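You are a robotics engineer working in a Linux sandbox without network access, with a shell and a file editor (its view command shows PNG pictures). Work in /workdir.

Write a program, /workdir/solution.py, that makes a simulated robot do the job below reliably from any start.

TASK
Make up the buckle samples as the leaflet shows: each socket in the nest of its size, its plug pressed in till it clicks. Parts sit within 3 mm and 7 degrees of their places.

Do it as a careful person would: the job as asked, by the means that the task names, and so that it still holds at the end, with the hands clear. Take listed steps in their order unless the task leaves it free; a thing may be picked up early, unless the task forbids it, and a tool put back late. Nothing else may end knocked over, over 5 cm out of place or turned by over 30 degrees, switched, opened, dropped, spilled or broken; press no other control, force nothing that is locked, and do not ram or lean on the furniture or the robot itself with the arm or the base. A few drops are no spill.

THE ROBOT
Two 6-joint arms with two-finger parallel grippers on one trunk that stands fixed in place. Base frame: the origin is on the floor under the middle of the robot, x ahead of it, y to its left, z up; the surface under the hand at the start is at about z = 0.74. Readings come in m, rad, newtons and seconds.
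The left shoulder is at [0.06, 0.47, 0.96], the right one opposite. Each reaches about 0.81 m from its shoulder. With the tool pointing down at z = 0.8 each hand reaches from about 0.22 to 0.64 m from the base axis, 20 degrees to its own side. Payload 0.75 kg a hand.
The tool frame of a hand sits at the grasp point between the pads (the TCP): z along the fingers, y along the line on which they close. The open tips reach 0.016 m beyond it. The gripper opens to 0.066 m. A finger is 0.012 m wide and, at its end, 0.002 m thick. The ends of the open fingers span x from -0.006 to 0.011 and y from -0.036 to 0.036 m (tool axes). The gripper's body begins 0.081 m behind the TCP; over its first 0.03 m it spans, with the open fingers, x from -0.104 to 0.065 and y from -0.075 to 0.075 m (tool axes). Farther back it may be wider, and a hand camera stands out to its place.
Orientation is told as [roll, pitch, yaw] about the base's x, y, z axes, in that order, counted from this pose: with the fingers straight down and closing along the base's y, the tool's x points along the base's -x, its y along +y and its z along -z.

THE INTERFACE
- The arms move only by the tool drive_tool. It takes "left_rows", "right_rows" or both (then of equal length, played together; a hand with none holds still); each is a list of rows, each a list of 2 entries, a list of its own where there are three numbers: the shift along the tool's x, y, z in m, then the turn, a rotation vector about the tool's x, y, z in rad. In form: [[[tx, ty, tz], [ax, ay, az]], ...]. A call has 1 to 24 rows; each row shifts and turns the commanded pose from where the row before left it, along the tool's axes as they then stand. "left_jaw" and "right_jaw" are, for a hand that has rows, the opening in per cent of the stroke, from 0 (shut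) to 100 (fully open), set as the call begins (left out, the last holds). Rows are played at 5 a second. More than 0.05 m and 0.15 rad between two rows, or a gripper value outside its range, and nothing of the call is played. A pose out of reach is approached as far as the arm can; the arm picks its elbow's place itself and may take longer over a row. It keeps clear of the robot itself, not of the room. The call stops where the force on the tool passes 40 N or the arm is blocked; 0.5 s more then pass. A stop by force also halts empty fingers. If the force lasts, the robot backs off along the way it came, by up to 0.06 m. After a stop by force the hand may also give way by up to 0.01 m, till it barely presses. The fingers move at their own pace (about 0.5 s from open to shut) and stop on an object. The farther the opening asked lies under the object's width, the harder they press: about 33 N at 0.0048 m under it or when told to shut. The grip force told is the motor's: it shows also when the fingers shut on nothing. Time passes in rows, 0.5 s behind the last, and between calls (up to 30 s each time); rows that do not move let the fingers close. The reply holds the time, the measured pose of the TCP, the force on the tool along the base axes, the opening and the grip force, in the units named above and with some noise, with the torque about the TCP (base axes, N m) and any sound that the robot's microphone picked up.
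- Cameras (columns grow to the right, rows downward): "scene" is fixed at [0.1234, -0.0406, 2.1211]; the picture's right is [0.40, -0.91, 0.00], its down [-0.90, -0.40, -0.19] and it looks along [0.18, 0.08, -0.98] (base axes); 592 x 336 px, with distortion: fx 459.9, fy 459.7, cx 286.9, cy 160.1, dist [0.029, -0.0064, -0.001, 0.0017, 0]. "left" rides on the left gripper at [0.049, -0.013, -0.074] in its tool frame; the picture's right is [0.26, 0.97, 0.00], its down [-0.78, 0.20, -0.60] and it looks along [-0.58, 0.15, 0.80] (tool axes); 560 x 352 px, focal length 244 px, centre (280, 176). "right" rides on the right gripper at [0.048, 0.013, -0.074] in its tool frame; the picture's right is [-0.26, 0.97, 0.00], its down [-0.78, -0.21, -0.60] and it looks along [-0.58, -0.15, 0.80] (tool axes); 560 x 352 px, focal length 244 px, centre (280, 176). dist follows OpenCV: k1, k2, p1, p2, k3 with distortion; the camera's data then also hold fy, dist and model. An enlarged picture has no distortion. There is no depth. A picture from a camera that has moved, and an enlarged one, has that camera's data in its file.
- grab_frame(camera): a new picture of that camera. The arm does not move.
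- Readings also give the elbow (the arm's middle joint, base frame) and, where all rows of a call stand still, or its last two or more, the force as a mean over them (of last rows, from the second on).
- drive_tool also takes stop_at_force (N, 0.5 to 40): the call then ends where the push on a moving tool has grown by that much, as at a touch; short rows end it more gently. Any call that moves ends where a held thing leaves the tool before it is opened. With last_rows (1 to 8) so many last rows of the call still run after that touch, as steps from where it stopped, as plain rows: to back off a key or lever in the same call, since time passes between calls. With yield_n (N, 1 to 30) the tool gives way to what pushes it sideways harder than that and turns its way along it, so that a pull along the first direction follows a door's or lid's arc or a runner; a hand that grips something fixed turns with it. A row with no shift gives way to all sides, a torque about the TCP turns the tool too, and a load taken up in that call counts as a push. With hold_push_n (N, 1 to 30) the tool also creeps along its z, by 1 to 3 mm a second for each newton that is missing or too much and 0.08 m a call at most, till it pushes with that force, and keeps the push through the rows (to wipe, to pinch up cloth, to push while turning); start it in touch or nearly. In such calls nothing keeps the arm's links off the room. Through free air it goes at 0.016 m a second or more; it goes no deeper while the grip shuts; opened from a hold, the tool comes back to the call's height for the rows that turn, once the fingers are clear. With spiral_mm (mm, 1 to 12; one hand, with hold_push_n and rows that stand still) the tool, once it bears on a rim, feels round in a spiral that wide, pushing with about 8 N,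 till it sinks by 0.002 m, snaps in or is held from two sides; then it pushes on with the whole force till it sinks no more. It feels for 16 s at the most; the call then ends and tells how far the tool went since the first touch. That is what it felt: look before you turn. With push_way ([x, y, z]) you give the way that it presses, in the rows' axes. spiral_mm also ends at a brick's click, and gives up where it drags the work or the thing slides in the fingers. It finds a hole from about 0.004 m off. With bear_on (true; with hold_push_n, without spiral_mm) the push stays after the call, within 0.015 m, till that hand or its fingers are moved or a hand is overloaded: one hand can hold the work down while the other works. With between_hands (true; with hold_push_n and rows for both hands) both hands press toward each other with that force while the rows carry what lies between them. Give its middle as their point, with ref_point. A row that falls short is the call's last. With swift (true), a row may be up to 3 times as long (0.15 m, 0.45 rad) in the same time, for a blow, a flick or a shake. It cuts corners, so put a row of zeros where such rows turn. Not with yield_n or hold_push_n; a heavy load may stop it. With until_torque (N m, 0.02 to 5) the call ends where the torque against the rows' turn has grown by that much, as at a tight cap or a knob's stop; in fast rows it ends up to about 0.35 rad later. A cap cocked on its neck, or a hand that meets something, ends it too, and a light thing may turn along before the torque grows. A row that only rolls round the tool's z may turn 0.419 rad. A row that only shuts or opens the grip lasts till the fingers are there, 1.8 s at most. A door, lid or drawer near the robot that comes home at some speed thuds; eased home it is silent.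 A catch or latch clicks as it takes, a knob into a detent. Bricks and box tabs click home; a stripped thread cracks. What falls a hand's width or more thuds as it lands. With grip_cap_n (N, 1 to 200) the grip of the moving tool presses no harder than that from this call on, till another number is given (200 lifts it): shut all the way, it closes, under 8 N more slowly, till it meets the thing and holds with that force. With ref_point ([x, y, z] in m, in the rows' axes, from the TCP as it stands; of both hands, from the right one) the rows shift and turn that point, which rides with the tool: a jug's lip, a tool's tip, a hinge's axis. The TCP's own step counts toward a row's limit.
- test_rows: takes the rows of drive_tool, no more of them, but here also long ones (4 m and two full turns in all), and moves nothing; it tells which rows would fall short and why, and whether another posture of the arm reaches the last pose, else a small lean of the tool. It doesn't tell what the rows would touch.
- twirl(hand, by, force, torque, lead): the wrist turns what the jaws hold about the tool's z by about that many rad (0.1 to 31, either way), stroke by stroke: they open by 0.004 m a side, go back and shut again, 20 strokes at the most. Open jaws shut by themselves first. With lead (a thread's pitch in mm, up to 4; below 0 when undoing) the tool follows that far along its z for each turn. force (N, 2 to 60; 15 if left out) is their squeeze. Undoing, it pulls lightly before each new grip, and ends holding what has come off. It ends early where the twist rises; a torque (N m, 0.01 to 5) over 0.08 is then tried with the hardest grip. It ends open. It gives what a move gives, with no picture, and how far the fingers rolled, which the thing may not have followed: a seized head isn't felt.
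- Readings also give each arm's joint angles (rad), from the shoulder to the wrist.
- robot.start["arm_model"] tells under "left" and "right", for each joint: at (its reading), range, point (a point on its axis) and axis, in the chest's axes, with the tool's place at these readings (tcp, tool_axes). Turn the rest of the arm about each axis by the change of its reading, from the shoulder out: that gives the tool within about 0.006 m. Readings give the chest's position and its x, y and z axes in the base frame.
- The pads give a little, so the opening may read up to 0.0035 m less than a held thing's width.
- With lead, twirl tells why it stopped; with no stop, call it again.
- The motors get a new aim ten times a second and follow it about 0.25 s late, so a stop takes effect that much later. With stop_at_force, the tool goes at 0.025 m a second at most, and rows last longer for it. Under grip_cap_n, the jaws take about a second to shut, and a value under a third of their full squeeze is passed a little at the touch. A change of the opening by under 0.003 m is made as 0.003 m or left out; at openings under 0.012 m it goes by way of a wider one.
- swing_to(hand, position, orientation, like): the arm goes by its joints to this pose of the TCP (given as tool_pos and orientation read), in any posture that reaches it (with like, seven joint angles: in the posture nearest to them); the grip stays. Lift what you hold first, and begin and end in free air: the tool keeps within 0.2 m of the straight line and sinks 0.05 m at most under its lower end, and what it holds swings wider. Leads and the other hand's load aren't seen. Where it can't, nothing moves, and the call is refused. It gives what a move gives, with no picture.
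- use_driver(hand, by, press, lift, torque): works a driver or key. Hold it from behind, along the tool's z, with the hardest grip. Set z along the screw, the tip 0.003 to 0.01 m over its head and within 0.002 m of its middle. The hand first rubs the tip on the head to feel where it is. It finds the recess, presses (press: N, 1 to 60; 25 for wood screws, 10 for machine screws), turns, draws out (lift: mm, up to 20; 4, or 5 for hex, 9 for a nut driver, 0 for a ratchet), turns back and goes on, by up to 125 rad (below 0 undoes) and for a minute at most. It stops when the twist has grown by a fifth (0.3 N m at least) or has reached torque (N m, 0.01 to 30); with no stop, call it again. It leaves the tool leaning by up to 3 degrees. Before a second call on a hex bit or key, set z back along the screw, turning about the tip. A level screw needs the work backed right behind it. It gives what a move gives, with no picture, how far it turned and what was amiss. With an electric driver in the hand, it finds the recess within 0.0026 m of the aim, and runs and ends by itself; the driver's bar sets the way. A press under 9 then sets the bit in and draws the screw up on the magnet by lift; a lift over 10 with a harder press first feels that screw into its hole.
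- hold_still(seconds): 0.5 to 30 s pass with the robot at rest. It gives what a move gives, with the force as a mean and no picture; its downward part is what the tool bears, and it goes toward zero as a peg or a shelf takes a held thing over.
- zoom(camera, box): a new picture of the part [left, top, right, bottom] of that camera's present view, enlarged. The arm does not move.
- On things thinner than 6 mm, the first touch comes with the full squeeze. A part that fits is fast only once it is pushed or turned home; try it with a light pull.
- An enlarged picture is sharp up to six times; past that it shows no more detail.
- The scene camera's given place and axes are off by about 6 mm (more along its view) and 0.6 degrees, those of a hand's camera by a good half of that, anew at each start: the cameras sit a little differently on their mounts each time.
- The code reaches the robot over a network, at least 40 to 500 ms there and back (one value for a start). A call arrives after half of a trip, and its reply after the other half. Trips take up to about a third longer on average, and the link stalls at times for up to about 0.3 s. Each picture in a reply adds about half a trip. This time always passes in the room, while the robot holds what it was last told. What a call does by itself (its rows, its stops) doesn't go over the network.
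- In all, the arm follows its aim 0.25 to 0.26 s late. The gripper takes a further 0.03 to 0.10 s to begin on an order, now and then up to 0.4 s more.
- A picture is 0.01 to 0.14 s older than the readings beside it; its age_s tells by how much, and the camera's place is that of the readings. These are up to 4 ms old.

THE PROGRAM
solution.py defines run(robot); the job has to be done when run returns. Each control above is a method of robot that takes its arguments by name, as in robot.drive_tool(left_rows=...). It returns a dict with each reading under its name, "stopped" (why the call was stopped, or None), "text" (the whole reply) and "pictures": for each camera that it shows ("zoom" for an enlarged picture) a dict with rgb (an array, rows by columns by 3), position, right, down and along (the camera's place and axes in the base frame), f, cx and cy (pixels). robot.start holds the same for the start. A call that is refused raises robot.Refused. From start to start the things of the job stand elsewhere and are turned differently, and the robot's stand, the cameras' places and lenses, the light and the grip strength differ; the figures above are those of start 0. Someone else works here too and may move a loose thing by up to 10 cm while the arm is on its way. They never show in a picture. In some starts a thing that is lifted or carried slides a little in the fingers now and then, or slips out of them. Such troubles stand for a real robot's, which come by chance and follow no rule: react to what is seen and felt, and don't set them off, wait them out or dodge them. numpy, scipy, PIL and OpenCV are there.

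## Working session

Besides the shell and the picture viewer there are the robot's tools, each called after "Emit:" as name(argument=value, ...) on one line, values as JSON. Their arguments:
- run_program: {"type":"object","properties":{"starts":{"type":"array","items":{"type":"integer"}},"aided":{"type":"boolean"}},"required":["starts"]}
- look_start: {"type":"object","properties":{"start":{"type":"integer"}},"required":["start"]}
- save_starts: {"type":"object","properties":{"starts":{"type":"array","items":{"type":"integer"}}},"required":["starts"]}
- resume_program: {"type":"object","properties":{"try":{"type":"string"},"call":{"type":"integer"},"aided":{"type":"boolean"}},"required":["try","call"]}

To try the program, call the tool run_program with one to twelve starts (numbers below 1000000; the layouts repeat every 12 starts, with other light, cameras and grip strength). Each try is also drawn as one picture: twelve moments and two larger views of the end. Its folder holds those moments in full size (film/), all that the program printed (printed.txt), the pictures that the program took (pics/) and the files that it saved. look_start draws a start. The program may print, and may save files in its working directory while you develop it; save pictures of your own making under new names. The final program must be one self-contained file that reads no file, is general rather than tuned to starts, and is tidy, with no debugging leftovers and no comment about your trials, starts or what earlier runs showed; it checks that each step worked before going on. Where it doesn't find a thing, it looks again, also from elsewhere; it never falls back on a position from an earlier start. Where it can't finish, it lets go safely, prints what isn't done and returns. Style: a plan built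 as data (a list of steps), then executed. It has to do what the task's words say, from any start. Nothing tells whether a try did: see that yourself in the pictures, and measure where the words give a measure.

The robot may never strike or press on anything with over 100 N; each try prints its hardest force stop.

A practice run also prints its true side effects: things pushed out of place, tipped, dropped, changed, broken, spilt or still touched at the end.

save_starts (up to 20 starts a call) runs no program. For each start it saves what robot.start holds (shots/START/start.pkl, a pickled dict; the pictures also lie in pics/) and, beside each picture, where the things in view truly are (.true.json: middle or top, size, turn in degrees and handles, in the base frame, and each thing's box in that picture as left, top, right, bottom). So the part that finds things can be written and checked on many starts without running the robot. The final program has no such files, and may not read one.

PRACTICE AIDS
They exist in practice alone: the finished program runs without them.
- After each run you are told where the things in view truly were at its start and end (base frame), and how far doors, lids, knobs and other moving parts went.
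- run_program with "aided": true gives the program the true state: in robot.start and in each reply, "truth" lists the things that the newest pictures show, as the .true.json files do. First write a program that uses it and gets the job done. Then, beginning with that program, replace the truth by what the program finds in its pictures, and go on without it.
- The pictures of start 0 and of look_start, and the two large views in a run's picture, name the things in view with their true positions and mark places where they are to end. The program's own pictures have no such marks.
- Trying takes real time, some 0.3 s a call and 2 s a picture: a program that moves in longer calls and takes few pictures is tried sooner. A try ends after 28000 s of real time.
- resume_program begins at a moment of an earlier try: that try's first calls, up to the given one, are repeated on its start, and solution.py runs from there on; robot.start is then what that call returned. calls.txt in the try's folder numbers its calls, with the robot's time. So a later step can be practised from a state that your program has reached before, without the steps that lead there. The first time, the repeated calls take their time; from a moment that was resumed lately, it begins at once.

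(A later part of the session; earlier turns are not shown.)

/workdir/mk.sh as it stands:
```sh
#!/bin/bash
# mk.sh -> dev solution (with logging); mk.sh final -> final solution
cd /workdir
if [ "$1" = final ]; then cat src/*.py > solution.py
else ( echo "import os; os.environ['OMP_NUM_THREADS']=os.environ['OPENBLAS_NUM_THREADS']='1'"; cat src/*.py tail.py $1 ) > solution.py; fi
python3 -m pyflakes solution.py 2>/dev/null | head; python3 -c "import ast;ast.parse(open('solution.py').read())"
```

```bash
cd /workdir && sed -n 1,290p src/j_job.py
```

```text
# ------------------------------------------------------------------ the job

SEEN_WELL = 0.5
PAD_FRAME = pose(p=PAD)
NEAR_PADS = np.array([1.2 * MM] * 3 + [0.02] * 3)
AHEAD_OF_PADS = [100, 0, 440, 214]
OPEN_FINGERS = fingers_shape(FULL_OPENING / MM)
LOOKOUTS = ((0.55, 0.35), (0.36, 0.25), (0.58, 0.08), (0.36, -0.05), (0.58, -0.15), (0.45, -0.35))
AIMS = MM * np.array([(0, -1.5), (0, -2), (0, -0.5), (1.2, -1.5), (-1.2, -1.5), (0, -3), (0, 0.5)])


def back_from(T, distance):
    return T @ pose(p=(0, 0, -distance))


def postures_facing(arm, point, heights, steepness):
    """Easy postures, drawn at random, in which the hand is within heights and its camera sees a point."""
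    rng = np.random.default_rng(1)
    bearing = np.arctan2(*(point - arm.shoulder)[1::-1])
    q = rng.uniform((bearing - 0.3, -0.2, 0.7, -0.9, 0.5, -2.2), (bearing + 0.3, 1.0, 2.0, 0.9, 1.7, 2.2), (30000, 6))
    tools = arm.forward(q)
    low = lowest(tools, hand_points(FULL_OPENING, coarse=True)[0])
    sight = unit(point - (tools @ arm.mount)[:, :3, 3])
    ahead = np.sum(sight * (tools @ arm.mount @ pose(rot(0, 0.25)))[:, :3, 2], axis=1)
    facing = (ahead > 0.95) & (sight[:, 2] < -steepness)
    return q[facing & (low > heights[0]) & (low < heights[1]) & (tools[:, 0, 3] < 0.6)][:80]


def share_seen(arm, q, point):
    """How much of the table round a point the hand's camera sees past the open fingers."""
    offsets = np.array(list(product(*[np.linspace(-0.15, 0.15, 11)] * 2, [0])))
    spots = apply(inv(arm.forward(q)), point + offsets)
    free = sees(arm, spots) & ~hidden(spots, arm.mount[:3, 3], OPEN_FINGERS.solids, 3 * MM)
    return np.average(free, weights=np.exp(-np.sum((offsets / 0.12) ** 2, axis=1)))


class Bench:
    """The two arms, the things on the table and the ways of handling them."""

    def __init__(self, robot):
        self.robot = robot
        self.arms = [Arm(robot, hand) for hand in HANDS]
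        self.fixture = Thing("fixture", fixture_shape())
        self.leaflet = Thing("leaflet", None)
        self.trunk = Thing("trunk", block_shape((400, 1200, 300), []))
        self.trunk.pose = pose(p=(TRUNK_FRONT, 0, TRUNK_TOP) - self.trunk.shape.size * (0.5, 0, 0.5))
        self.holders = [Thing(kind + " holder", holder_shape(kind)) for kind in ("socket", "plug")]
        self.parts = {f"{colour} {kind}": Thing(f"{colour} {kind}", shape(colour)) for colour in WEBBING
                      for kind, shape in (("socket", socket_shape), ("plug", plug_shape))}
        self.eye = np.array(robot.start["pictures"]["scene"]["position"])
        self.homes = {arm: home_angles(arm, self.eye) for arm in self.arms}
        self.placed, self.latched, self.done = set(), set(), set()
        self.failed, self.refuted = defaultdict(list), defaultdict(list)
        self.fixture_in_scene = []
        self.surveyor = None

    @property
    def things(self):
        everything = [self.fixture, self.leaflet, self.trunk, *self.holders, *self.parts.values()]
        return [thing for thing in everything if thing.pose is not None]

    @property
    def correction(self):
        """What takes the scene camera's given place to its true one."""
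        for shown in self.fixture_in_scene:
            if np.all(np.less(gap(shown, self.fixture.pose), (0.12, 4 * DEG))):
                return camera_correction(self.eye, apply(shown, self.fixture.shape.corners), self.fixture.corners)
        return np.eye(4)

    def goal(self, part):
        """The pose in which a part belongs."""
        floor = (FIXTURE_SIZE[2] / 2 - NEST_DEPTH) * MM
        rise = part.shape.size[2] / 2
        if part.kind == "plug":
            rise = self.socket_of(part).shape.size[2] + HEAD * MM - rise
        return self.fixture.pose @ pose(p=(nest_centres()[part.colour] * MM, NEST_LINE * MM, floor + rise))

    def socket_of(self, part):
        return self.parts[part.colour + " socket"]

    def planner(self, part):
        return Planner(self.arms, part, self.goal(part), self.things, self.failed[part])

    # -- looking from above

    def at_home(self, arm):
        return np.abs(arm.joints - self.homes[arm]).max() < 0.1

    def park(self, but=None):
        """Take the hands out of the way and out of the scene camera's view."""
        for arm in self.arms:
            if arm is not but and not self.at_home(arm):
                travel(arm, self.homes[arm] + arm.offsets, self.things)
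                with suppress(self.robot.Refused):
                    arm.swing(self.homes[arm])

    def overviews(self, spots=()):
        """Views from above: the scene camera's, then the hand cameras', beginning over the given spots."""
        self.park()
        trunk = [self.trunk.box(np.eye(4))]
        arms = [solid for arm in self.arms for solid in arm.bulk(arm.angles)]
        yield Overview(tiled_pictures(self.robot, "scene"), self.correction, trunk + arms)
        for x, y in chain(spots, LOOKOUTS):
            arm = self.arms[int(y < 0)]
            self.park(but=arm)
            point = np.array([x, y, TABLE_Z])
            postures = postures_facing(arm, point, (0.93, 1.0), 0.8)
            if len(postures):
                travel(arm, max(postures, key=lambda q: share_seen(arm, q, point)), self.things, **arm.jaws(FULL_OPENING))
                pictures = tiled_pictures(self.robot, arm.hand)
                fingers = placed(OPEN_FINGERS.solids, arm.tool)
                yield Overview(pictures, arm.tool @ arm.mount @ inv(camera_pose(pictures[0])), trunk + fingers)

    def take_stock(self, view, least):
        """Find in a view from above whatever has no pose yet."""
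        fits = [(fit, holder) for holder in self.holders if holder.pose is None
                for fit in find_block(view, holder.shape, "wood") if fit.score > 1.1]
        for fit, holder in sorted(fits, key=lambda item: -item[0].score):
            if holder.pose is None and all(other.pose is None or gap(other.pose, fit.pose)[0] > 0.07 for other in self.holders):
                holder.pose = fit.pose
        blocks = [block for block in [self.fixture, *self.holders] if block.pose is not None]
        known = [part.corners for part in self.parts.values() if part.pose is not None]
        unknown = view.blind | find_leaflet(view, self.leaflet, self.fixture) | view.covered_by(known, 2)
        for colour in WEBBING:
            sought = [part for part in self.parts.values() if part.colour == colour and part.pose is None]
            if sought:
                alike = (colour == "white") & view.covered_by([self.fixture.corners], 1)
                find_parts(view, sought, blocks, unknown | alike, least)

    def refute(self, thing):
        """Note that a closer look did not show a thing where it was thought to be."""
        self.refuted[thing].append(thing.centre)
        thing.pose = None

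    def believable(self, thing, T, number):
        """A spot that has been refuted counts again only in so many views later."""
        near = [np.linalg.norm(spot - T[:3, 3]) < 0.3 * thing.shape.size.max() for spot in self.refuted[thing]]
        return sum(near) <= number

    def survey(self, *sought):
        """Look afresh where the loose things are; one that is out of sight keeps its last known pose.
        Go on looking, from other places, till those sought are found."""
        spots = [spot[:2] for part in sought for spot in self.refuted[part][-1:]]
        loose = {self.leaflet, *self.holders, *self.parts.values()} - self.placed
        views = ((view, least) for least in (0.85, 0.55) for view in self.overviews(spots))
        for number, (view, least) in enumerate(views):
            known = {thing: thing.pose for thing in loose}
            for thing in loose if number == 0 else ():
                thing.pose = None
            self.take_stock(view, least)
            for thing in loose:
                if thing.pose is None or not self.believable(thing, thing.pose, number):
                    thing.pose = known[thing]
            if all(part.pose is not None for part in sought):
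                return
        raise Setback("nowhere to be seen: " + ", ".join(part.name for part in sought if part.pose is None))

    # -- looking from the hands

    def covers(self, arm, target):
        """Solids, in the tool's axes, that may hide a thing from the hand's camera."""
        solids = fingers_shape(arm.opening / MM).solids
        if arm.held and arm.held.part is not target:
            solids = solids + placed(arm.held.part.shape.solids, arm.held.pose)
        if target.pose is not None:
            solids = solids + [thing.box(arm.tool) for thing in self.things if thing not in (target, self.leaflet, self.trunk)
                               and box_distance(thing.centre, target) < 0.06 + thing.shape.size.max() / 2
                               and (target is not self.fixture or thing.kind != "holder")]
        return solids

    def see(self, arm, thing, box=None, learn=True, rivals=()):
        """The pose of a thing as the hand's camera shows it, or None if it is not there.
        Rivals are other poses that it may have, in its own axes."""
        expected = seen, _, doubt = self.surveyor.expect(arm, thing)
        border = 0.008 + 3 * np.sqrt(np.diag(doubt)[:3].max())
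        view = arm.look(picture_box(arm, apply(seen, thing.shape.corners), border) if box is None else box)
        covers = self.covers(arm, thing)
        fit = search_pose(thing.shape, [view], seen, doubt, covers)
        to_beat = fit.score + 0.1
        for rival in rivals if fit.score < 0.75 else ():
            back = adjoint(inv(rival))
            other = search_pose(thing.shape, [view], seen @ rival, back @ doubt @ back.T, covers)
            if other.score > to_beat:
                fit, learn, to_beat = other, False, other.score
        if fit.score < (0.8 if thing is self.fixture else 1) * SEEN_WELL or fit.count < 50:
            return None
        if learn:
            self.surveyor.learn(expected, fit)
        return arm.tool @ fit.pose

    def see_held(self, arm):
        """Find how the part sits in the fingers. It is thought to have moved far only where that fits
        the picture clearly better."""
        part, T, grasp = arm.held
        view = arm.look(picture_box(arm, apply(T, part.shape.corners), 0.012))
        covers = self.covers(arm, part)
        fit = fit_pose(part.shape, [view], T, T, doubt_about(T, PAD_FRAME, (0.7, 0.4, 0.7), (0.8, 2, 0.8)), covers)
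        for play in (1, 2):
            doubt = doubt_about(T, PAD_FRAME, (2 * play, 0.6, 2 * play), play * np.array([2, 6, 2]))
            wide = search_pose(part.shape, [view], T, doubt, covers, 32 * play, 10)
            fit = wide if wide.score > fit.score + 0.04 else fit
            if fit.score > 0.7:
                break
        if fit.score < 0.3:
            raise Setback(f"the {part.name} is not in the hand as it should be")
        arm.held = Grip(part, fit.pose, grasp)

    def see_mouth(self, arm, part):
        """The pose in which the held part belongs, from where its nest or its socket is now seen."""
        fixture = self.see(arm, self.fixture, AHEAD_OF_PADS)
        goal = self.goal(part) if fixture is None else fixture @ inv(self.fixture.pose) @ self.goal(part)
        if part.kind == "socket":
            return goal
        socket = self.socket_of(part)
        upright = goal @ inv(self.goal(part)) @ self.goal(socket)
        T = inv(arm.tool) @ upright @ inv(self.goal(socket)) @ socket.pose
        view = arm.look(picture_box(arm, apply(T, socket.shape.corners), 0.008))
        fit = search_pose(socket.shape, [view], T, nested_doubt(socket, socket), self.covers(arm, socket))
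        if fit.score > SEEN_WELL and fit.count > 50:
            T = fit.pose
        mouth = apply(arm.tool @ T, socket.shape.size * (0, 0, 0.5))
        return shifted(goal, mouth - apply(upright, socket.shape.size * (0, 0, 0.5)))

    # -- handling

    def hover(self, part, pick):
        """Bring the open hand over a part."""
        self.park(but=pick.arm)
        high = lookout(pick.arm, back_from(part.pose @ pick.grasp.pose, 0.04), part.centre, self.things)
        travel(pick.arm, pick.arm.inverse(high), self.things, **pick.arm.jaws(FULL_OPENING))

    def locate(self, arm, part, rivals=()):
        T = self.see(arm, part, rivals=rivals)
        if T is None:
            self.refute(part)
            raise Setback(f"the {part.name} is not where it seemed to be")
        part.pose, part.doubt = T, level_doubt(T, 1, 1, 0.5, 0.5)

    def come_near(self, part, pick):
        """Bring the hand down to just short of a part and find the part once more."""
        tools = [back_from(part.pose @ pick.grasp.pose, back) for back in (0.04, 0.022)]
        pick.arm.glide(*tools, step=0.01, **pick.arm.jaws(pick.opening))
        self.locate(pick.arm, part)
        return part.pose @ pick.grasp.pose

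    def move(self, part, choose):
        """Look for a part, choose a pick and carry it out; it is chosen anew if the part lies otherwise than it seemed."""
        self.survey(part)
        for _ in range(3):
            pick, seemed = choose(self.planner(part)), part.pose
            if not pick.arm:
                raise Setback(f"the {part.name} cannot be gripped")
            self.failed[part].append(pick)
            self.hover(part, pick)
            self.locate(pick.arm, part, other_stances(part))
            if gap(seemed, part.pose)[1] < 20 * DEG:
                break
        if pick.slid is not None:
            return self.slide(part, pick)
        self.take(part, pick)
        (self.insert if pick.grasp.final else self.set_down)(pick.arm)
        self.failed[part].pop()

    def slide(self, part, pick):
        """Set the fingertips on a part that lies flat and draw it over the table."""
        arm, tool = pick.arm, self.come_near(part, pick)
        arm.glide(shifted(tool, 5 * MM * UP), step=4 * MM)
        arm.home_in(shifted(tool, 5 * MM * UP), PAD_FRAME, NEAR_PADS, 3)
        arm.follow(arm.line([tool], 2 * MM), forces=-3 * UP)
        arm.follow(arm.line(pick.slid, 3 * MM), forces=-5 * UP)
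        arm.ease(0 * UP)
        self.lift(arm)

    def take(self, part, pick):
        """Grip a part, lift it and see how it sits."""
        arm, grasp, tool = pick.arm, pick.grasp, self.come_near(part, pick)
        for back, tries in ((0.012, 3), (0, 4)):
            arm.glide(back_from(tool, back), step=4 * MM)
            arm.home_in(back_from(tool, back), PAD_FRAME, NEAR_PADS, tries)
        if gap(tool @ PAD_FRAME, arm.tool @ PAD_FRAME)[0] > 4.5 * MM:
            raise Setback(f"the {arm.hand} hand did not get round the {part.name}")
        hold = inv(arm.tool) @ part.pose
        arm.set_jaws(0, 5)
        if not -4 * MM < arm.opening - part.shape.size[np.argmax(np.abs(hold[1, :3]))] < 12 * MM:
            raise Setback(f"the {arm.hand} hand missed the {part.name}")
        hold[1, 3] -= apply(hold, apply(grasp.pose, PAD))[1]
        arm.held, part.pose = Grip(part, hold, grasp), None
        self.lift(arm)
```

```bash
cd /workdir && sed -n 290,560p src/j_job.py; cat tail.py
```

```text
        self.lift(arm)
        self.see_held(arm)

    def lift(self, arm):
        """Raise the hand, straight up if the arm reaches there."""
        above = shifted(arm.tool, RISE * UP)
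        arm.glide(above if arm.inverse(above)[2] > 0.5 else raised(arm, arm.tool), step=5 * MM)

    def carry(self, arm, tool):
        """Take what the hand holds over the other things and down to a tool pose."""
        travel(arm, arm.inverse(raised(arm, tool)), self.things)
        arm.glide(tool, step=0.01)
        if arm.lost_hold():
            raise Setback(f"the {arm.held.part.name} slipped out")

    def let_go(self, arm, room):
        arm.held = None
        arm.set_jaws(arm.opening + room)
        arm.glide(back_from(arm.tool, 0.035), step=6 * MM)

    def set_down(self, arm):
        """Put the held part on a free bit of the table from which it can go on."""
        part, _, grasp = arm.held
        place = self.planner(part).parking(arm, grasp.pose, grasp.width)[1]
        if place is None:
            raise Setback(f"there is no place for the {part.name}")

        def lowered(height):
            tool = place @ inv(arm.held.pose)
            if not arm.allows(arm.inverse(np.array([tool, shifted(tool, RISE * UP)]))).all():
                tool = place @ grasp.pose
            return shifted(tool, UP * (TABLE_Z + height - lowest(tool, outline_of(arm, False)[0])))

        self.carry(arm, lowered(0.02))
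        with suppress(Setback):
            self.see_held(arm)
        arm.glide(lowered(0.006), step=4 * MM)
        arm.glide(lowered(-2.5 * MM), step=2 * MM, free=False)
        self.let_go(arm, 14 * MM)

    def feed(self, arm, way):
        """Work the held part into its nest or socket until it is home, looking anew before each try."""
        part = arm.held.part
        for x, y in AIMS:
            arm.glide(way.tool(x, y, 7 * MM), step=4 * MM)
            self.see_held(arm)
            way.aim_at(self.see_mouth(arm, part))
            if way.enter(x, y) and way.press_home():
                return
            way.back_out()
        raise Setback(f"the {part.name} did not go in")

    def insert(self, arm):
        """Take the held part to its nest or socket, put it in and let go. One that leaves the fingers
        on the way in is first looked for there."""
        part, socket = arm.held.part, self.socket_of(arm.held.part)
        way = handiest_feed(arm, self.planner(part))
        self.carry(arm, way.tool(0, 0, 0.02))
        self.see_held(arm)
        way.aim_at(self.see_mouth(arm, part))
        self.done.discard(socket)
        try:
            self.feed(arm, way)
        except Setback:
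            if not arm.lost_hold():
                raise
        else:
            self.latched.add(part)
        if part is not socket:
            self.done.add(socket)
        part.pose = self.goal(part)
        self.placed.add(part)
        self.let_go(arm, 8 * MM)
        self.confirm(arm, part)

    def confirm(self, arm, part):
        """See that a part which was let go stands in its nest or socket. It is done if it is home there."""
        socket, goal = self.socket_of(part), self.goal(part)
        loose = part is not socket and part not in self.latched
        part.pose, part.doubt = shifted(goal, 3 * MM * loose * UP), nested_doubt(part, socket, 4 if loose else 0.5)
        self.see(arm, self.fixture, AHEAD_OF_PADS)
        T = self.see(arm, part, learn=False)
        if T is None or gap(T, goal)[0] > (20 if loose else 4.5) * MM:
            raise Setback(f"the {part.name} is not in its place")
        if loose:
            part.pose = T
            return
        lean = np.clip(pose_step(inv(goal) @ T)[3], -0.06, 0.06) if part is socket else 0
        pivot = pose(p=(0, 0, NEST_DEPTH * MM / 2 - part.shape.size[2] / 2))
        part.pose = goal @ pivot @ pose(rot(0, lean)) @ inv(pivot)
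        self.done.add(part)

    def finish(self, part):
        """Look again at a part that was let go in its place, and press on a plug that has not clicked."""
        touches = self.planner(part).touches(apply(part.pose, part.shape.size * (0, 0, 0.5)), 0.0)
        if not touches:
            raise Setback(f"the {part.name} is out of reach")
        pick = touches[0][0]
        arm = pick.arm
        self.failed[part].append(pick)
        self.hover(part, pick)
        try:
            self.confirm(arm, part)
        except Setback:
            if part not in self.latched:
                part.pose = None
                self.placed.discard(part)
                self.done.discard(self.socket_of(part))
            raise
        if part not in self.done:
            tool = self.come_near(part, pick)
            arm.glide(shifted(tool, 4 * MM * UP), step=4 * MM)
            arm.home_in(shifted(tool, 4 * MM * UP), PAD_FRAME, NEAR_PADS, 4)
            arm.clicked = False
            with suppress(Setback):
                arm.follow(arm.line([tool], 2 * MM), forces=-4 * UP)
                push(arm, tool, (10, 15, 20, 25, 30, 35))
            if arm.clicked:
                self.latched.add(part)
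            arm.ease(0 * UP)
            self.lift(arm)

    def recover(self):
        """After a setback: put down what is still held, and clear the hands."""
        for arm in self.arms:
            for _ in range(3):
                if arm.held and not arm.lost_hold():
                    with suppress(Setback, self.robot.Refused):
                        self.lift(arm)
                        self.set_down(arm)
            if not self.at_home(arm):
                with suppress(Setback, self.robot.Refused):
                    self.let_go(arm, 8 * MM)

    # -- the steps of the plan

    def fold_arms(self):
        for arm in self.arms:
            with suppress(self.robot.Refused):
                arm.swing(self.homes[arm])
        self.park()

    def find_fixture(self):
        fixture, self.fixture_in_scene = self.fixture, []
        for number, view in enumerate(self.overviews()):
            fits = find_block(view, fixture.shape, "white", 10, 3 if number else 0.6)
            shown = [fit.pose for fit in fits if fit.score > 0.9]
            if number == 0:
                self.fixture_in_scene = shown
            for T in shown:
                if self.believable(fixture, T, number):
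                    fixture.pose = levelled(T, view.T[:3, 3], TABLE_Z + fixture.shape.size[2] / 2)
                    steepness = unit(view.T[:3, 3] - fixture.centre)[2]
                    fixture.doubt = level_doubt(T, 25, 4) if number else level_doubt(T, 10 / steepness ** 2, 0.7 / steepness)
                    return
        raise Setback("the fixture is nowhere to be seen")

    def calibrate(self, arm):
        """Let a hand see the fixture from several postures, to learn the errors of its joint readings."""
        ends = apply(self.fixture.pose, [(-0.08, 0, 0), (0, 0, 0), (0.08, 0, 0)])
        point = min(ends, key=lambda end: np.linalg.norm(end - arm.shoulder))
        postures = list(postures_facing(arm, point, (SAFE_Z + 0.005, SAFE_Z + 0.05), 0.6))
        mounted, seen = False, 0
        for _ in range(min(10, len(postures))):
            gains = [np.linalg.slogdet(self.surveyor.leverage(arm, q, self.fixture)[2])[1] for q in postures]
            travel(arm, postures.pop(int(np.argmax(gains))), self.things, **arm.jaws(FULL_OPENING))
            mounted = mounted or calibrate_mount(arm)
            seen += mounted and self.see(arm, self.fixture, [0, 0, *HAND_PICTURE]) is not None
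            if seen == 3:
                return self.park()
        self.refute(self.fixture)
        raise Setback(f"the {arm.hand} hand cannot find the fixture")

    def get_bearings(self):
        """Find the fixture and reckon both arms from it."""
        self.find_fixture()
        self.surveyor = Surveyor(self.arms, self.fixture)
        self.survey()
        for arm in self.arms:
            self.calibrate(arm)
        self.surveyor.pin_fixture()

    def gets_harder(self, part):
        """Whether a part is much easier to fetch now than once the parts before it stand in the fixture."""
        earlier = list(takewhile(lambda other: other is not part, self.parts.values()))
        later = [thing for thing in self.things if thing not in earlier]
        for other in earlier:
            later.append(Thing(other.name, other.shape))
            later[-1].pose = self.goal(other)
        cost = Planner(self.arms, part, self.goal(part), later).pick().cost
        return cost > 7 and self.planner(part).detour(cost - 1).arm is not None

    def clear_way(self):
        """Fetch out the parts that the finished buckles would shut in."""
        with suppress(Setback):
            self.survey(*self.parts.values())
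        for part in self.parts.values():
            for _ in range(3):
                if part.pose is None or not self.gets_harder(part):
                    break
                self.move(part, Planner.detour)
                self.survey(part)

    def seat(self, name):
        """Bring a part to its place, by way of handier spots if need be."""
        part = self.parts[name]
        if part.kind == "plug":
            self.seat(self.socket_of(part).name)
        for _ in range(8):
            if part in self.done:
                return
            if part in self.placed:
                self.finish(part)
            else:
                self.move(part, Planner.pick)
        raise Setback(f"the {name} did not come home")


def other_stances(part):
    """Poses, in a part's own axes, in which it looks much the same from above."""
    turns = (90, 180, 270) if part.kind == "socket" else (180,)
    poses = part.pose @ np.array([pose(rot(1, turn * DEG)) for turn in turns])
    poses = shifted(poses, np.outer(part.corners[:, 2].min() - lowest(poses, part.shape.corners), UP))
    return [inv(part.pose) @ T for T in poses if T[2, 2] > -0.5]


def nested_doubt(part, socket, height_mm=0.5):
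    """Covariance of a part in its nest, where it can lean a little."""
    below = part.shape.size[2] / 2 if part is socket else socket.shape.size[2] + HEAD * MM - part.shape.size[2] / 2
    return doubt_about(np.eye(4), pose(p=(0, 0, NEST_DEPTH * MM / 2 - below)), (0.5, 0.5, height_mm), (2.5, 0.6, 0.6))


# ------------------------------------------------------------------ the plan

Step = namedtuple("Step", "action arguments words needed", defaults=[True])
ATTEMPTS = 6


def make_plan():
    plan = [Step("fold_arms", (), "folding the arms"),
            Step("get_bearings", (), "finding the fixture and calibrating the arms"),
            Step("clear_way", (), "fetching out parts that would be shut in", needed=False)]
    for colour, width in WEBBING.items():
        plan += [Step("seat", (colour + " socket",), f"the {colour} socket into the {width} mm nest"),
                 Step("seat", (colour + " plug",), f"the {colour} plug into its socket")]
    return plan + [Step("park", (), "clearing the hands")]


def carry_out(bench, step):
    """Try a step until it has worked, recovering from each setback; tells whether it did."""
    for _ in range(ATTEMPTS):
        try:
            getattr(bench, step.action)(*step.arguments)
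            return True
        except (Setback, bench.robot.Refused) as setback:
            print(f"Setback at {step.words}: {setback}.")
            bench.recover()
    return False


def run(robot):
    bench, plan = Bench(robot), make_plan()
    for number, step in enumerate(plan):
        if not carry_out(bench, step) and step.needed:
            with suppress(Setback, robot.Refused):
                bench.park()
            print("Not done: " + "; ".join(left.words for left in plan[number:]) + ".")
            return
    print("All five buckles are made up.")


# ==== DEV LOGGING (not part of the final program)
import pickle as _pk, time as _tm
_LOG=open('log.txt','w',buffering=1); _N=[0]; _C=[0]; _T0=_tm.time(); _B=[None]
def _fmt(s): return '[%s | %s]'%(' '.join('%.1f'%v for v in s[:3]*1000),' '.join('%.1f'%v for v in s[3:]/DEG))
def _log(*a): print('c%d'%_C[0],*a,file=_LOG)
def _overlay(view,items,covers=()):
    im=view.rgb.copy()
    for i,(shape,T) in enumerate(items):
        ids=visible_edges(shape,T,view,covers,MM)
        for p in view.project(apply(T,shape.points[ids]))[0]:
            cv2.circle(im,tuple(int(v) for v in np.round(p*8)),5,[(255,255,0),(255,0,255),(0,255,0),(0,255,255)][i%4],-1,cv2.LINE_8,3)
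    return im
def _name(shape):
    b=_B[0]
    return next((t.name for t in [b.fixture,*b.parts.values()] if t.shape is shape),'fingers') if b else '?'
_depth=[0]
def _spy(fn,tag):
    def f(shape,views,*a,**k):
        _depth[0]+=1
        try: r=fn(shape,views,*a,**k)
        finally: _depth[0]-=1
        if not _depth[0] and not isinstance(views[0],Overview):
            prior,cov,covers=(a[0],a[1],a[2] if len(a)>2 else ()) if tag=='search' else (a[1],a[2],a[3])
            _N[0]+=1; n=_name(shape); v=views[0]; who=sys._getframe(1).f_code.co_name
            cv2.imwrite('v%03d_%s.jpg'%(_N[0],n.replace(' ','_')),_overlay(v,[(shape,r.pose)],covers)[:,:,::-1],[cv2.IMWRITE_JPEG_QUALITY,92])
            _pk.dump(dict(png=cv2.imencode('.png',v.rgb)[1],f=v.f,centre=v.centre,T=v.T,name=n,prior=prior,cov=cov,covers=covers,fit=r.pose,who=who),open('v%03d.pkl'%_N[0],'wb'))
            _log('   v%d'%_N[0],who,tag,n,'%.2f'%r.score,r.count,_fmt(pose_step(inv(prior)@r.pose)))
        return r
    return f
import sys
search_pose=_spy(search_pose,'search'); fit_pose=_spy(fit_pose,'fit')
def _pd(arm,t):
    q=arm.inverse(t); return '[%d %s q %s]'%(round(np.degrees(np.arccos(np.clip(-t[2,2],-1,1)))),'lo' if t[2,0]<0 else 'hi',' '.join('%.2f'%v for v in q[1:]))
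def _wrap(cls,name,before=None,after=None):
    fn=getattr(cls,name,None)
    if not fn: return
    def f(self,*a,**k):
        if before: before(self,*a,**k)
        t=_tm.process_time()
        try: r=fn(self,*a,**k)
        except Exception as e:
            if cls is Bench: _log('!!',name,type(e).__name__,str(e)[:200])
            raise
        if after: after(self,r,_tm.process_time()-t,*a,**k)
        return r
    setattr(cls,name,f)
def _picked(pl,p,t):
    if not p.arm: return _log('PICK',pl.part.name,'none t%.1f'%t)
    G=p.grasp.pose; ax=int(np.argmax(np.abs(G[:3,1])))
    _log('PICK',pl.part.name,p.arm.hand,'EFZ'[ax],'skew%d op+%d'%(round(np.degrees(np.arccos(min(1,abs(G[ax,1]))))),round((p.opening-p.grasp.width)*1000)),_pd(p.arm,pl.part.pose@G),
         _pd(p.arm,pl.ending(p.arm,G,p.grasp.width)[1]@G) if p.grasp.final else 'fetch' if p.slid is None else 'slide to %s'%apply(p.slid[-1],PAD).round(3),'c%.1f t%.1f'%(p.cost,t),'at',pl.part.centre.round(3),'up',int(np.argmax(np.abs(pl.part.pose[2,:3]))))
_wrap(Bench,'hover',before=lambda b,part,p:_picked(b.planner(part),p,0))
def _stock(b,r,t,view,*a):
    _N[0]+=1; cv2.imwrite('v%03d_top.jpg'%_N[0],_overlay(view,[(x.shape,x.pose) for x in b.things if x is not b.trunk])[:,:,::-1])
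    _log('v%d stock t%.1f'%(_N[0],t),'missing',[x.name for x in [*b.holders,*b.parts.values()] if x.pose is None],'eye',view.T[:3,3].round(2))
_wrap(Bench,'take_stock',after=_stock)
_wrap(Bench,'__init__',before=lambda b,*a:_B.__setitem__(0,b))
_wrap(Bench,'get_bearings',after=lambda b,*a:_log('offsets',[(x.offsets*1000).round().tolist() for x in b.arms],b.fixture.centre.round(4)))
for _n in ('take','set_down','insert','recover','let_go','seat','slide','finish','confirm','clear_way','inspect'):
    _wrap(Bench,_n,before=lambda b,*a,_n=_n,**k:_log('--',_n,*[x for x in a if isinstance(x,str)],'real %d cpu %d'%(_tm.time()-_T0,_tm.process_time())))
_wrap(Arm,'set_jaws',after=lambda a,r,t,o,*x:_log('  jaws %.1f -> %.1f, %.0f N'%(o*1e3,a.opening*1e3,a.reply[a.hand+'_grasp_force'])))
def _homed(a,r,t,goal,point,*x): _log('  home_in',_fmt(pose_step(inv(goal@point)@a.tool@point)))
_wrap(Arm,'home_in',after=_homed)
def _followed(a,r,t,path,**k):
    if k.get('forces') is not None:
        fr=sys._getframe(2); m=getattr(fr.f_locals.get('self') or sys._getframe(3).f_locals.get('self'),'miss',None)
        _log('  forced',np.reshape(k['forces'],(-1,3))[-1].round(1),'miss',(m()*1e3).round(1) if callable(m) else a.tool[:3,3].round(4),'read',a.reply[a.hand+'_ft_force'],'CLICK' if a.clicked else '')
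_wrap(Arm,'follow',after=_followed)
_TR={}
def _seen_held(b,r,t,arm):
    tr=arm.reply.get('truth') or []
    for x in (tr['things'] if isinstance(tr,dict) else tr):
        if x['name'].replace(' buckle','')==arm.held.part.name:
            T=arm.tool@arm.held.pose; _log('  TILT',arm.held.part.name,'est %.1f'%np.degrees(np.arccos(T[2,2])),'true',x.get('tilt'))
_wrap(Bench,'see_held',after=_seen_held)
_wrap(Feed,'enter',after=lambda w,r,t,*a:_log('  ENTER',r,'slant %d'%round(w.slant/DEG)))
_wrap(Feed,'press_home',after=lambda w,r,t,*a:_log('  PRESSED',r))
def _truth(r):
    tr=r.get('truth') or []
    for t in (tr['things'] if isinstance(tr,dict) else tr):
        n=t['name'].replace(' buckle',''); p=np.array(t['centre']); a=t.get('yaw') or 0
        held=_B[0] and any(x.held and x.held.part.name==n for x in _B[0].arms)
        if n in _TR and not held and (np.linalg.norm(p-_TR[n][0])>0.0016 or abs((a-_TR[n][1]+180)%360-180)>4): _log('  TRUE',n,p.round(4),a,'tilt',t.get('tilt'))
        if not held: _TR[n]=(p,a)
def _odd(n,r):
    for l in r['text'].split('\n'):
        if not re.match(r'(left_|right_|time_s|chest|heard|stop|left joints|right joints)',l) and n!='zoom': _log('  TEXT',l[:260])
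import re
_TRACE=open('trace.txt','w',buffering=1)
def _trace(n,k,r):
    for a in (_B[0].arms if _B[0] else []):
        if a.hand+'_rows' in k or k.get('hand')==a.hand:
            f=lambda v,d=3:' '.join('%.*f'%(d,x) for x in v)
            print('c%d'%_C[0],a.hand[0],len(k.get(a.hand+'_rows',[])),'q',f(np.delete(r[a.hand+'_joint angles'],2)*a.signs),'p',f(r[a.hand+'_tool_pos']),'F',f(r[a.hand+'_ft_force'],0),'w %.1f'%(r[a.hand+'_grip_width']*1e3),file=_TRACE)
class _Robot:
    def __init__(s,r): s.r=r; s.start=r.start; s.Refused=r.Refused
    def __getattr__(s,n):
        def f(**k):
            _C[0]+=1; r=getattr(s.r,n)(**k)
            if 'heard' in r['text']: _log('  HEARD',r['text'].split('heard')[1][:60].replace('\n',' '))
            _odd(n,r); _truth(r); _trace(n,k,r)
            if r.get('stopped'): _log('  STOPPED',r['stopped'])
            return r
        return f
def _save(b,*a):
    allt=[b.fixture,b.leaflet,*b.holders,*b.parts.values()]
    _pk.dump(dict(things={t.name:(t.pose,t.doubt) for t in allt},leaf=b.leaflet.shape and b.leaflet.shape.size/MM,sets={k:[p.name for p in getattr(b,k)] for k in('placed','latched','done')},cov=b.surveyor.cov,shown=b.fixture_in_scene,
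      arms=[dict(offsets=x.offsets,command=x.command,mount=x.mount,reply={k:v for k,v in x.reply.items() if k!='pictures'},held=x.held and (x.held.part.name,x.held.pose,tuple(x.held.grasp))) for x in b.arms]),open('state%d.pkl'%_C[0],'wb'))
for _n in ('insert','move','finish','set_down'): _wrap(Bench,_n,before=_save)
def _restore(robot,folder,call):
    s=_pk.load(open(f'/workdir/runs/{folder}/state{call}.pkl','rb')); r=_Robot(robot); r.start=_pk.load(open(f'/workdir/runs/{folder}/start.pkl','rb'))
    b=Bench(r); _C[0]=call
    for t in [b.fixture,b.leaflet,*b.holders,*b.parts.values()]: t.pose,t.doubt=s['things'][t.name]
    for k,v in s['sets'].items(): setattr(b,k,{b.parts[n] for n in v})
    for x,d in zip(b.arms,s['arms']):
        x.offsets,x.command,x.mount=d['offsets'],d['command'],d['mount']; x.read(d['reply']); x.held=d['held'] and Grip(b.parts[d['held'][0]],d['held'][1],Grasp(*d['held'][2]))
    b.surveyor=Surveyor(b.arms,b.fixture); b.surveyor.cov=s['cov']; b.fixture_in_scene=s['shown'] if isinstance(s['shown'],list) else [s['shown']]; b.leaflet.shape=block_shape(s.get('leaf',(40,460,320)),[])
    return b
_run=run
def run(robot):
    _pk.dump(dict(robot.start),open('start.pkl','wb')); _run(_Robot(robot)); _log('END real %d cpu %d'%(_tm.time()-_T0,_tm.process_time()))
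```

```bash
cd /workdir && ./mk.sh && awk 'length>120{print FILENAME": "FNR": "length}' src/*.py | head -50; cat lg.sh; cat sh.py | head -30
```

```text
src/d_arm.py: 143: 122
src/e_world.py: 103: 124
src/f_plan.py: 262: 122
src/g_travel.py: 91: 124
src/h_survey.py: 182: 122
src/i_feed.py: 91: 121
src/j_job.py: 111: 122
src/j_job.py: 121: 128
src/j_job.py: 168: 126
src/j_job.py: 249: 123
src/j_job.py: 443: 125
#!/bin/bash
# lg.sh RUNDIR from to : compact log
awk -v a=$2 -v b=$3 '{n=substr($1,2)+0; if(n>=a&&n<=b)print}' runs/$1/log.txt | grep -v 'see search fixture\|-- let_go\|-- confirm\|!! seat\|TEXT' | sed 's/ real [0-9]* cpu [0-9]*//; s/  */ /g' | cut -c1-${4:-170}
import sys,glob,cv2,numpy as np
run,cols=sys.argv[1],int(sys.argv[2]); W=int(1500/cols); ims=[]
for i in sys.argv[3:]:
    f=sorted(glob.glob(f'runs/{run}/v{int(i):03d}_*.jpg'))[0] if i.isdigit() else f'runs/{run}/'+i
    im=cv2.imread(f); im=cv2.resize(im,(W,int(W*im.shape[0]/im.shape[1])),interpolation=cv2.INTER_AREA if W<im.shape[1] else cv2.INTER_CUBIC); cv2.putText(im,i,(4,16),0,.55,(0,0,255),2); ims.append(im)
H=max(i.shape[0] for i in ims); ims=[np.pad(i,((0,H-i.shape[0]),(0,0),(0,0))) for i in ims]
while len(ims)%cols: ims.append(ims[0]*0)
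cv2.imwrite('my/a.png',np.vstack([np.hstack(ims[i:i+cols]) for i in range(0,len(ims),cols)]))
```

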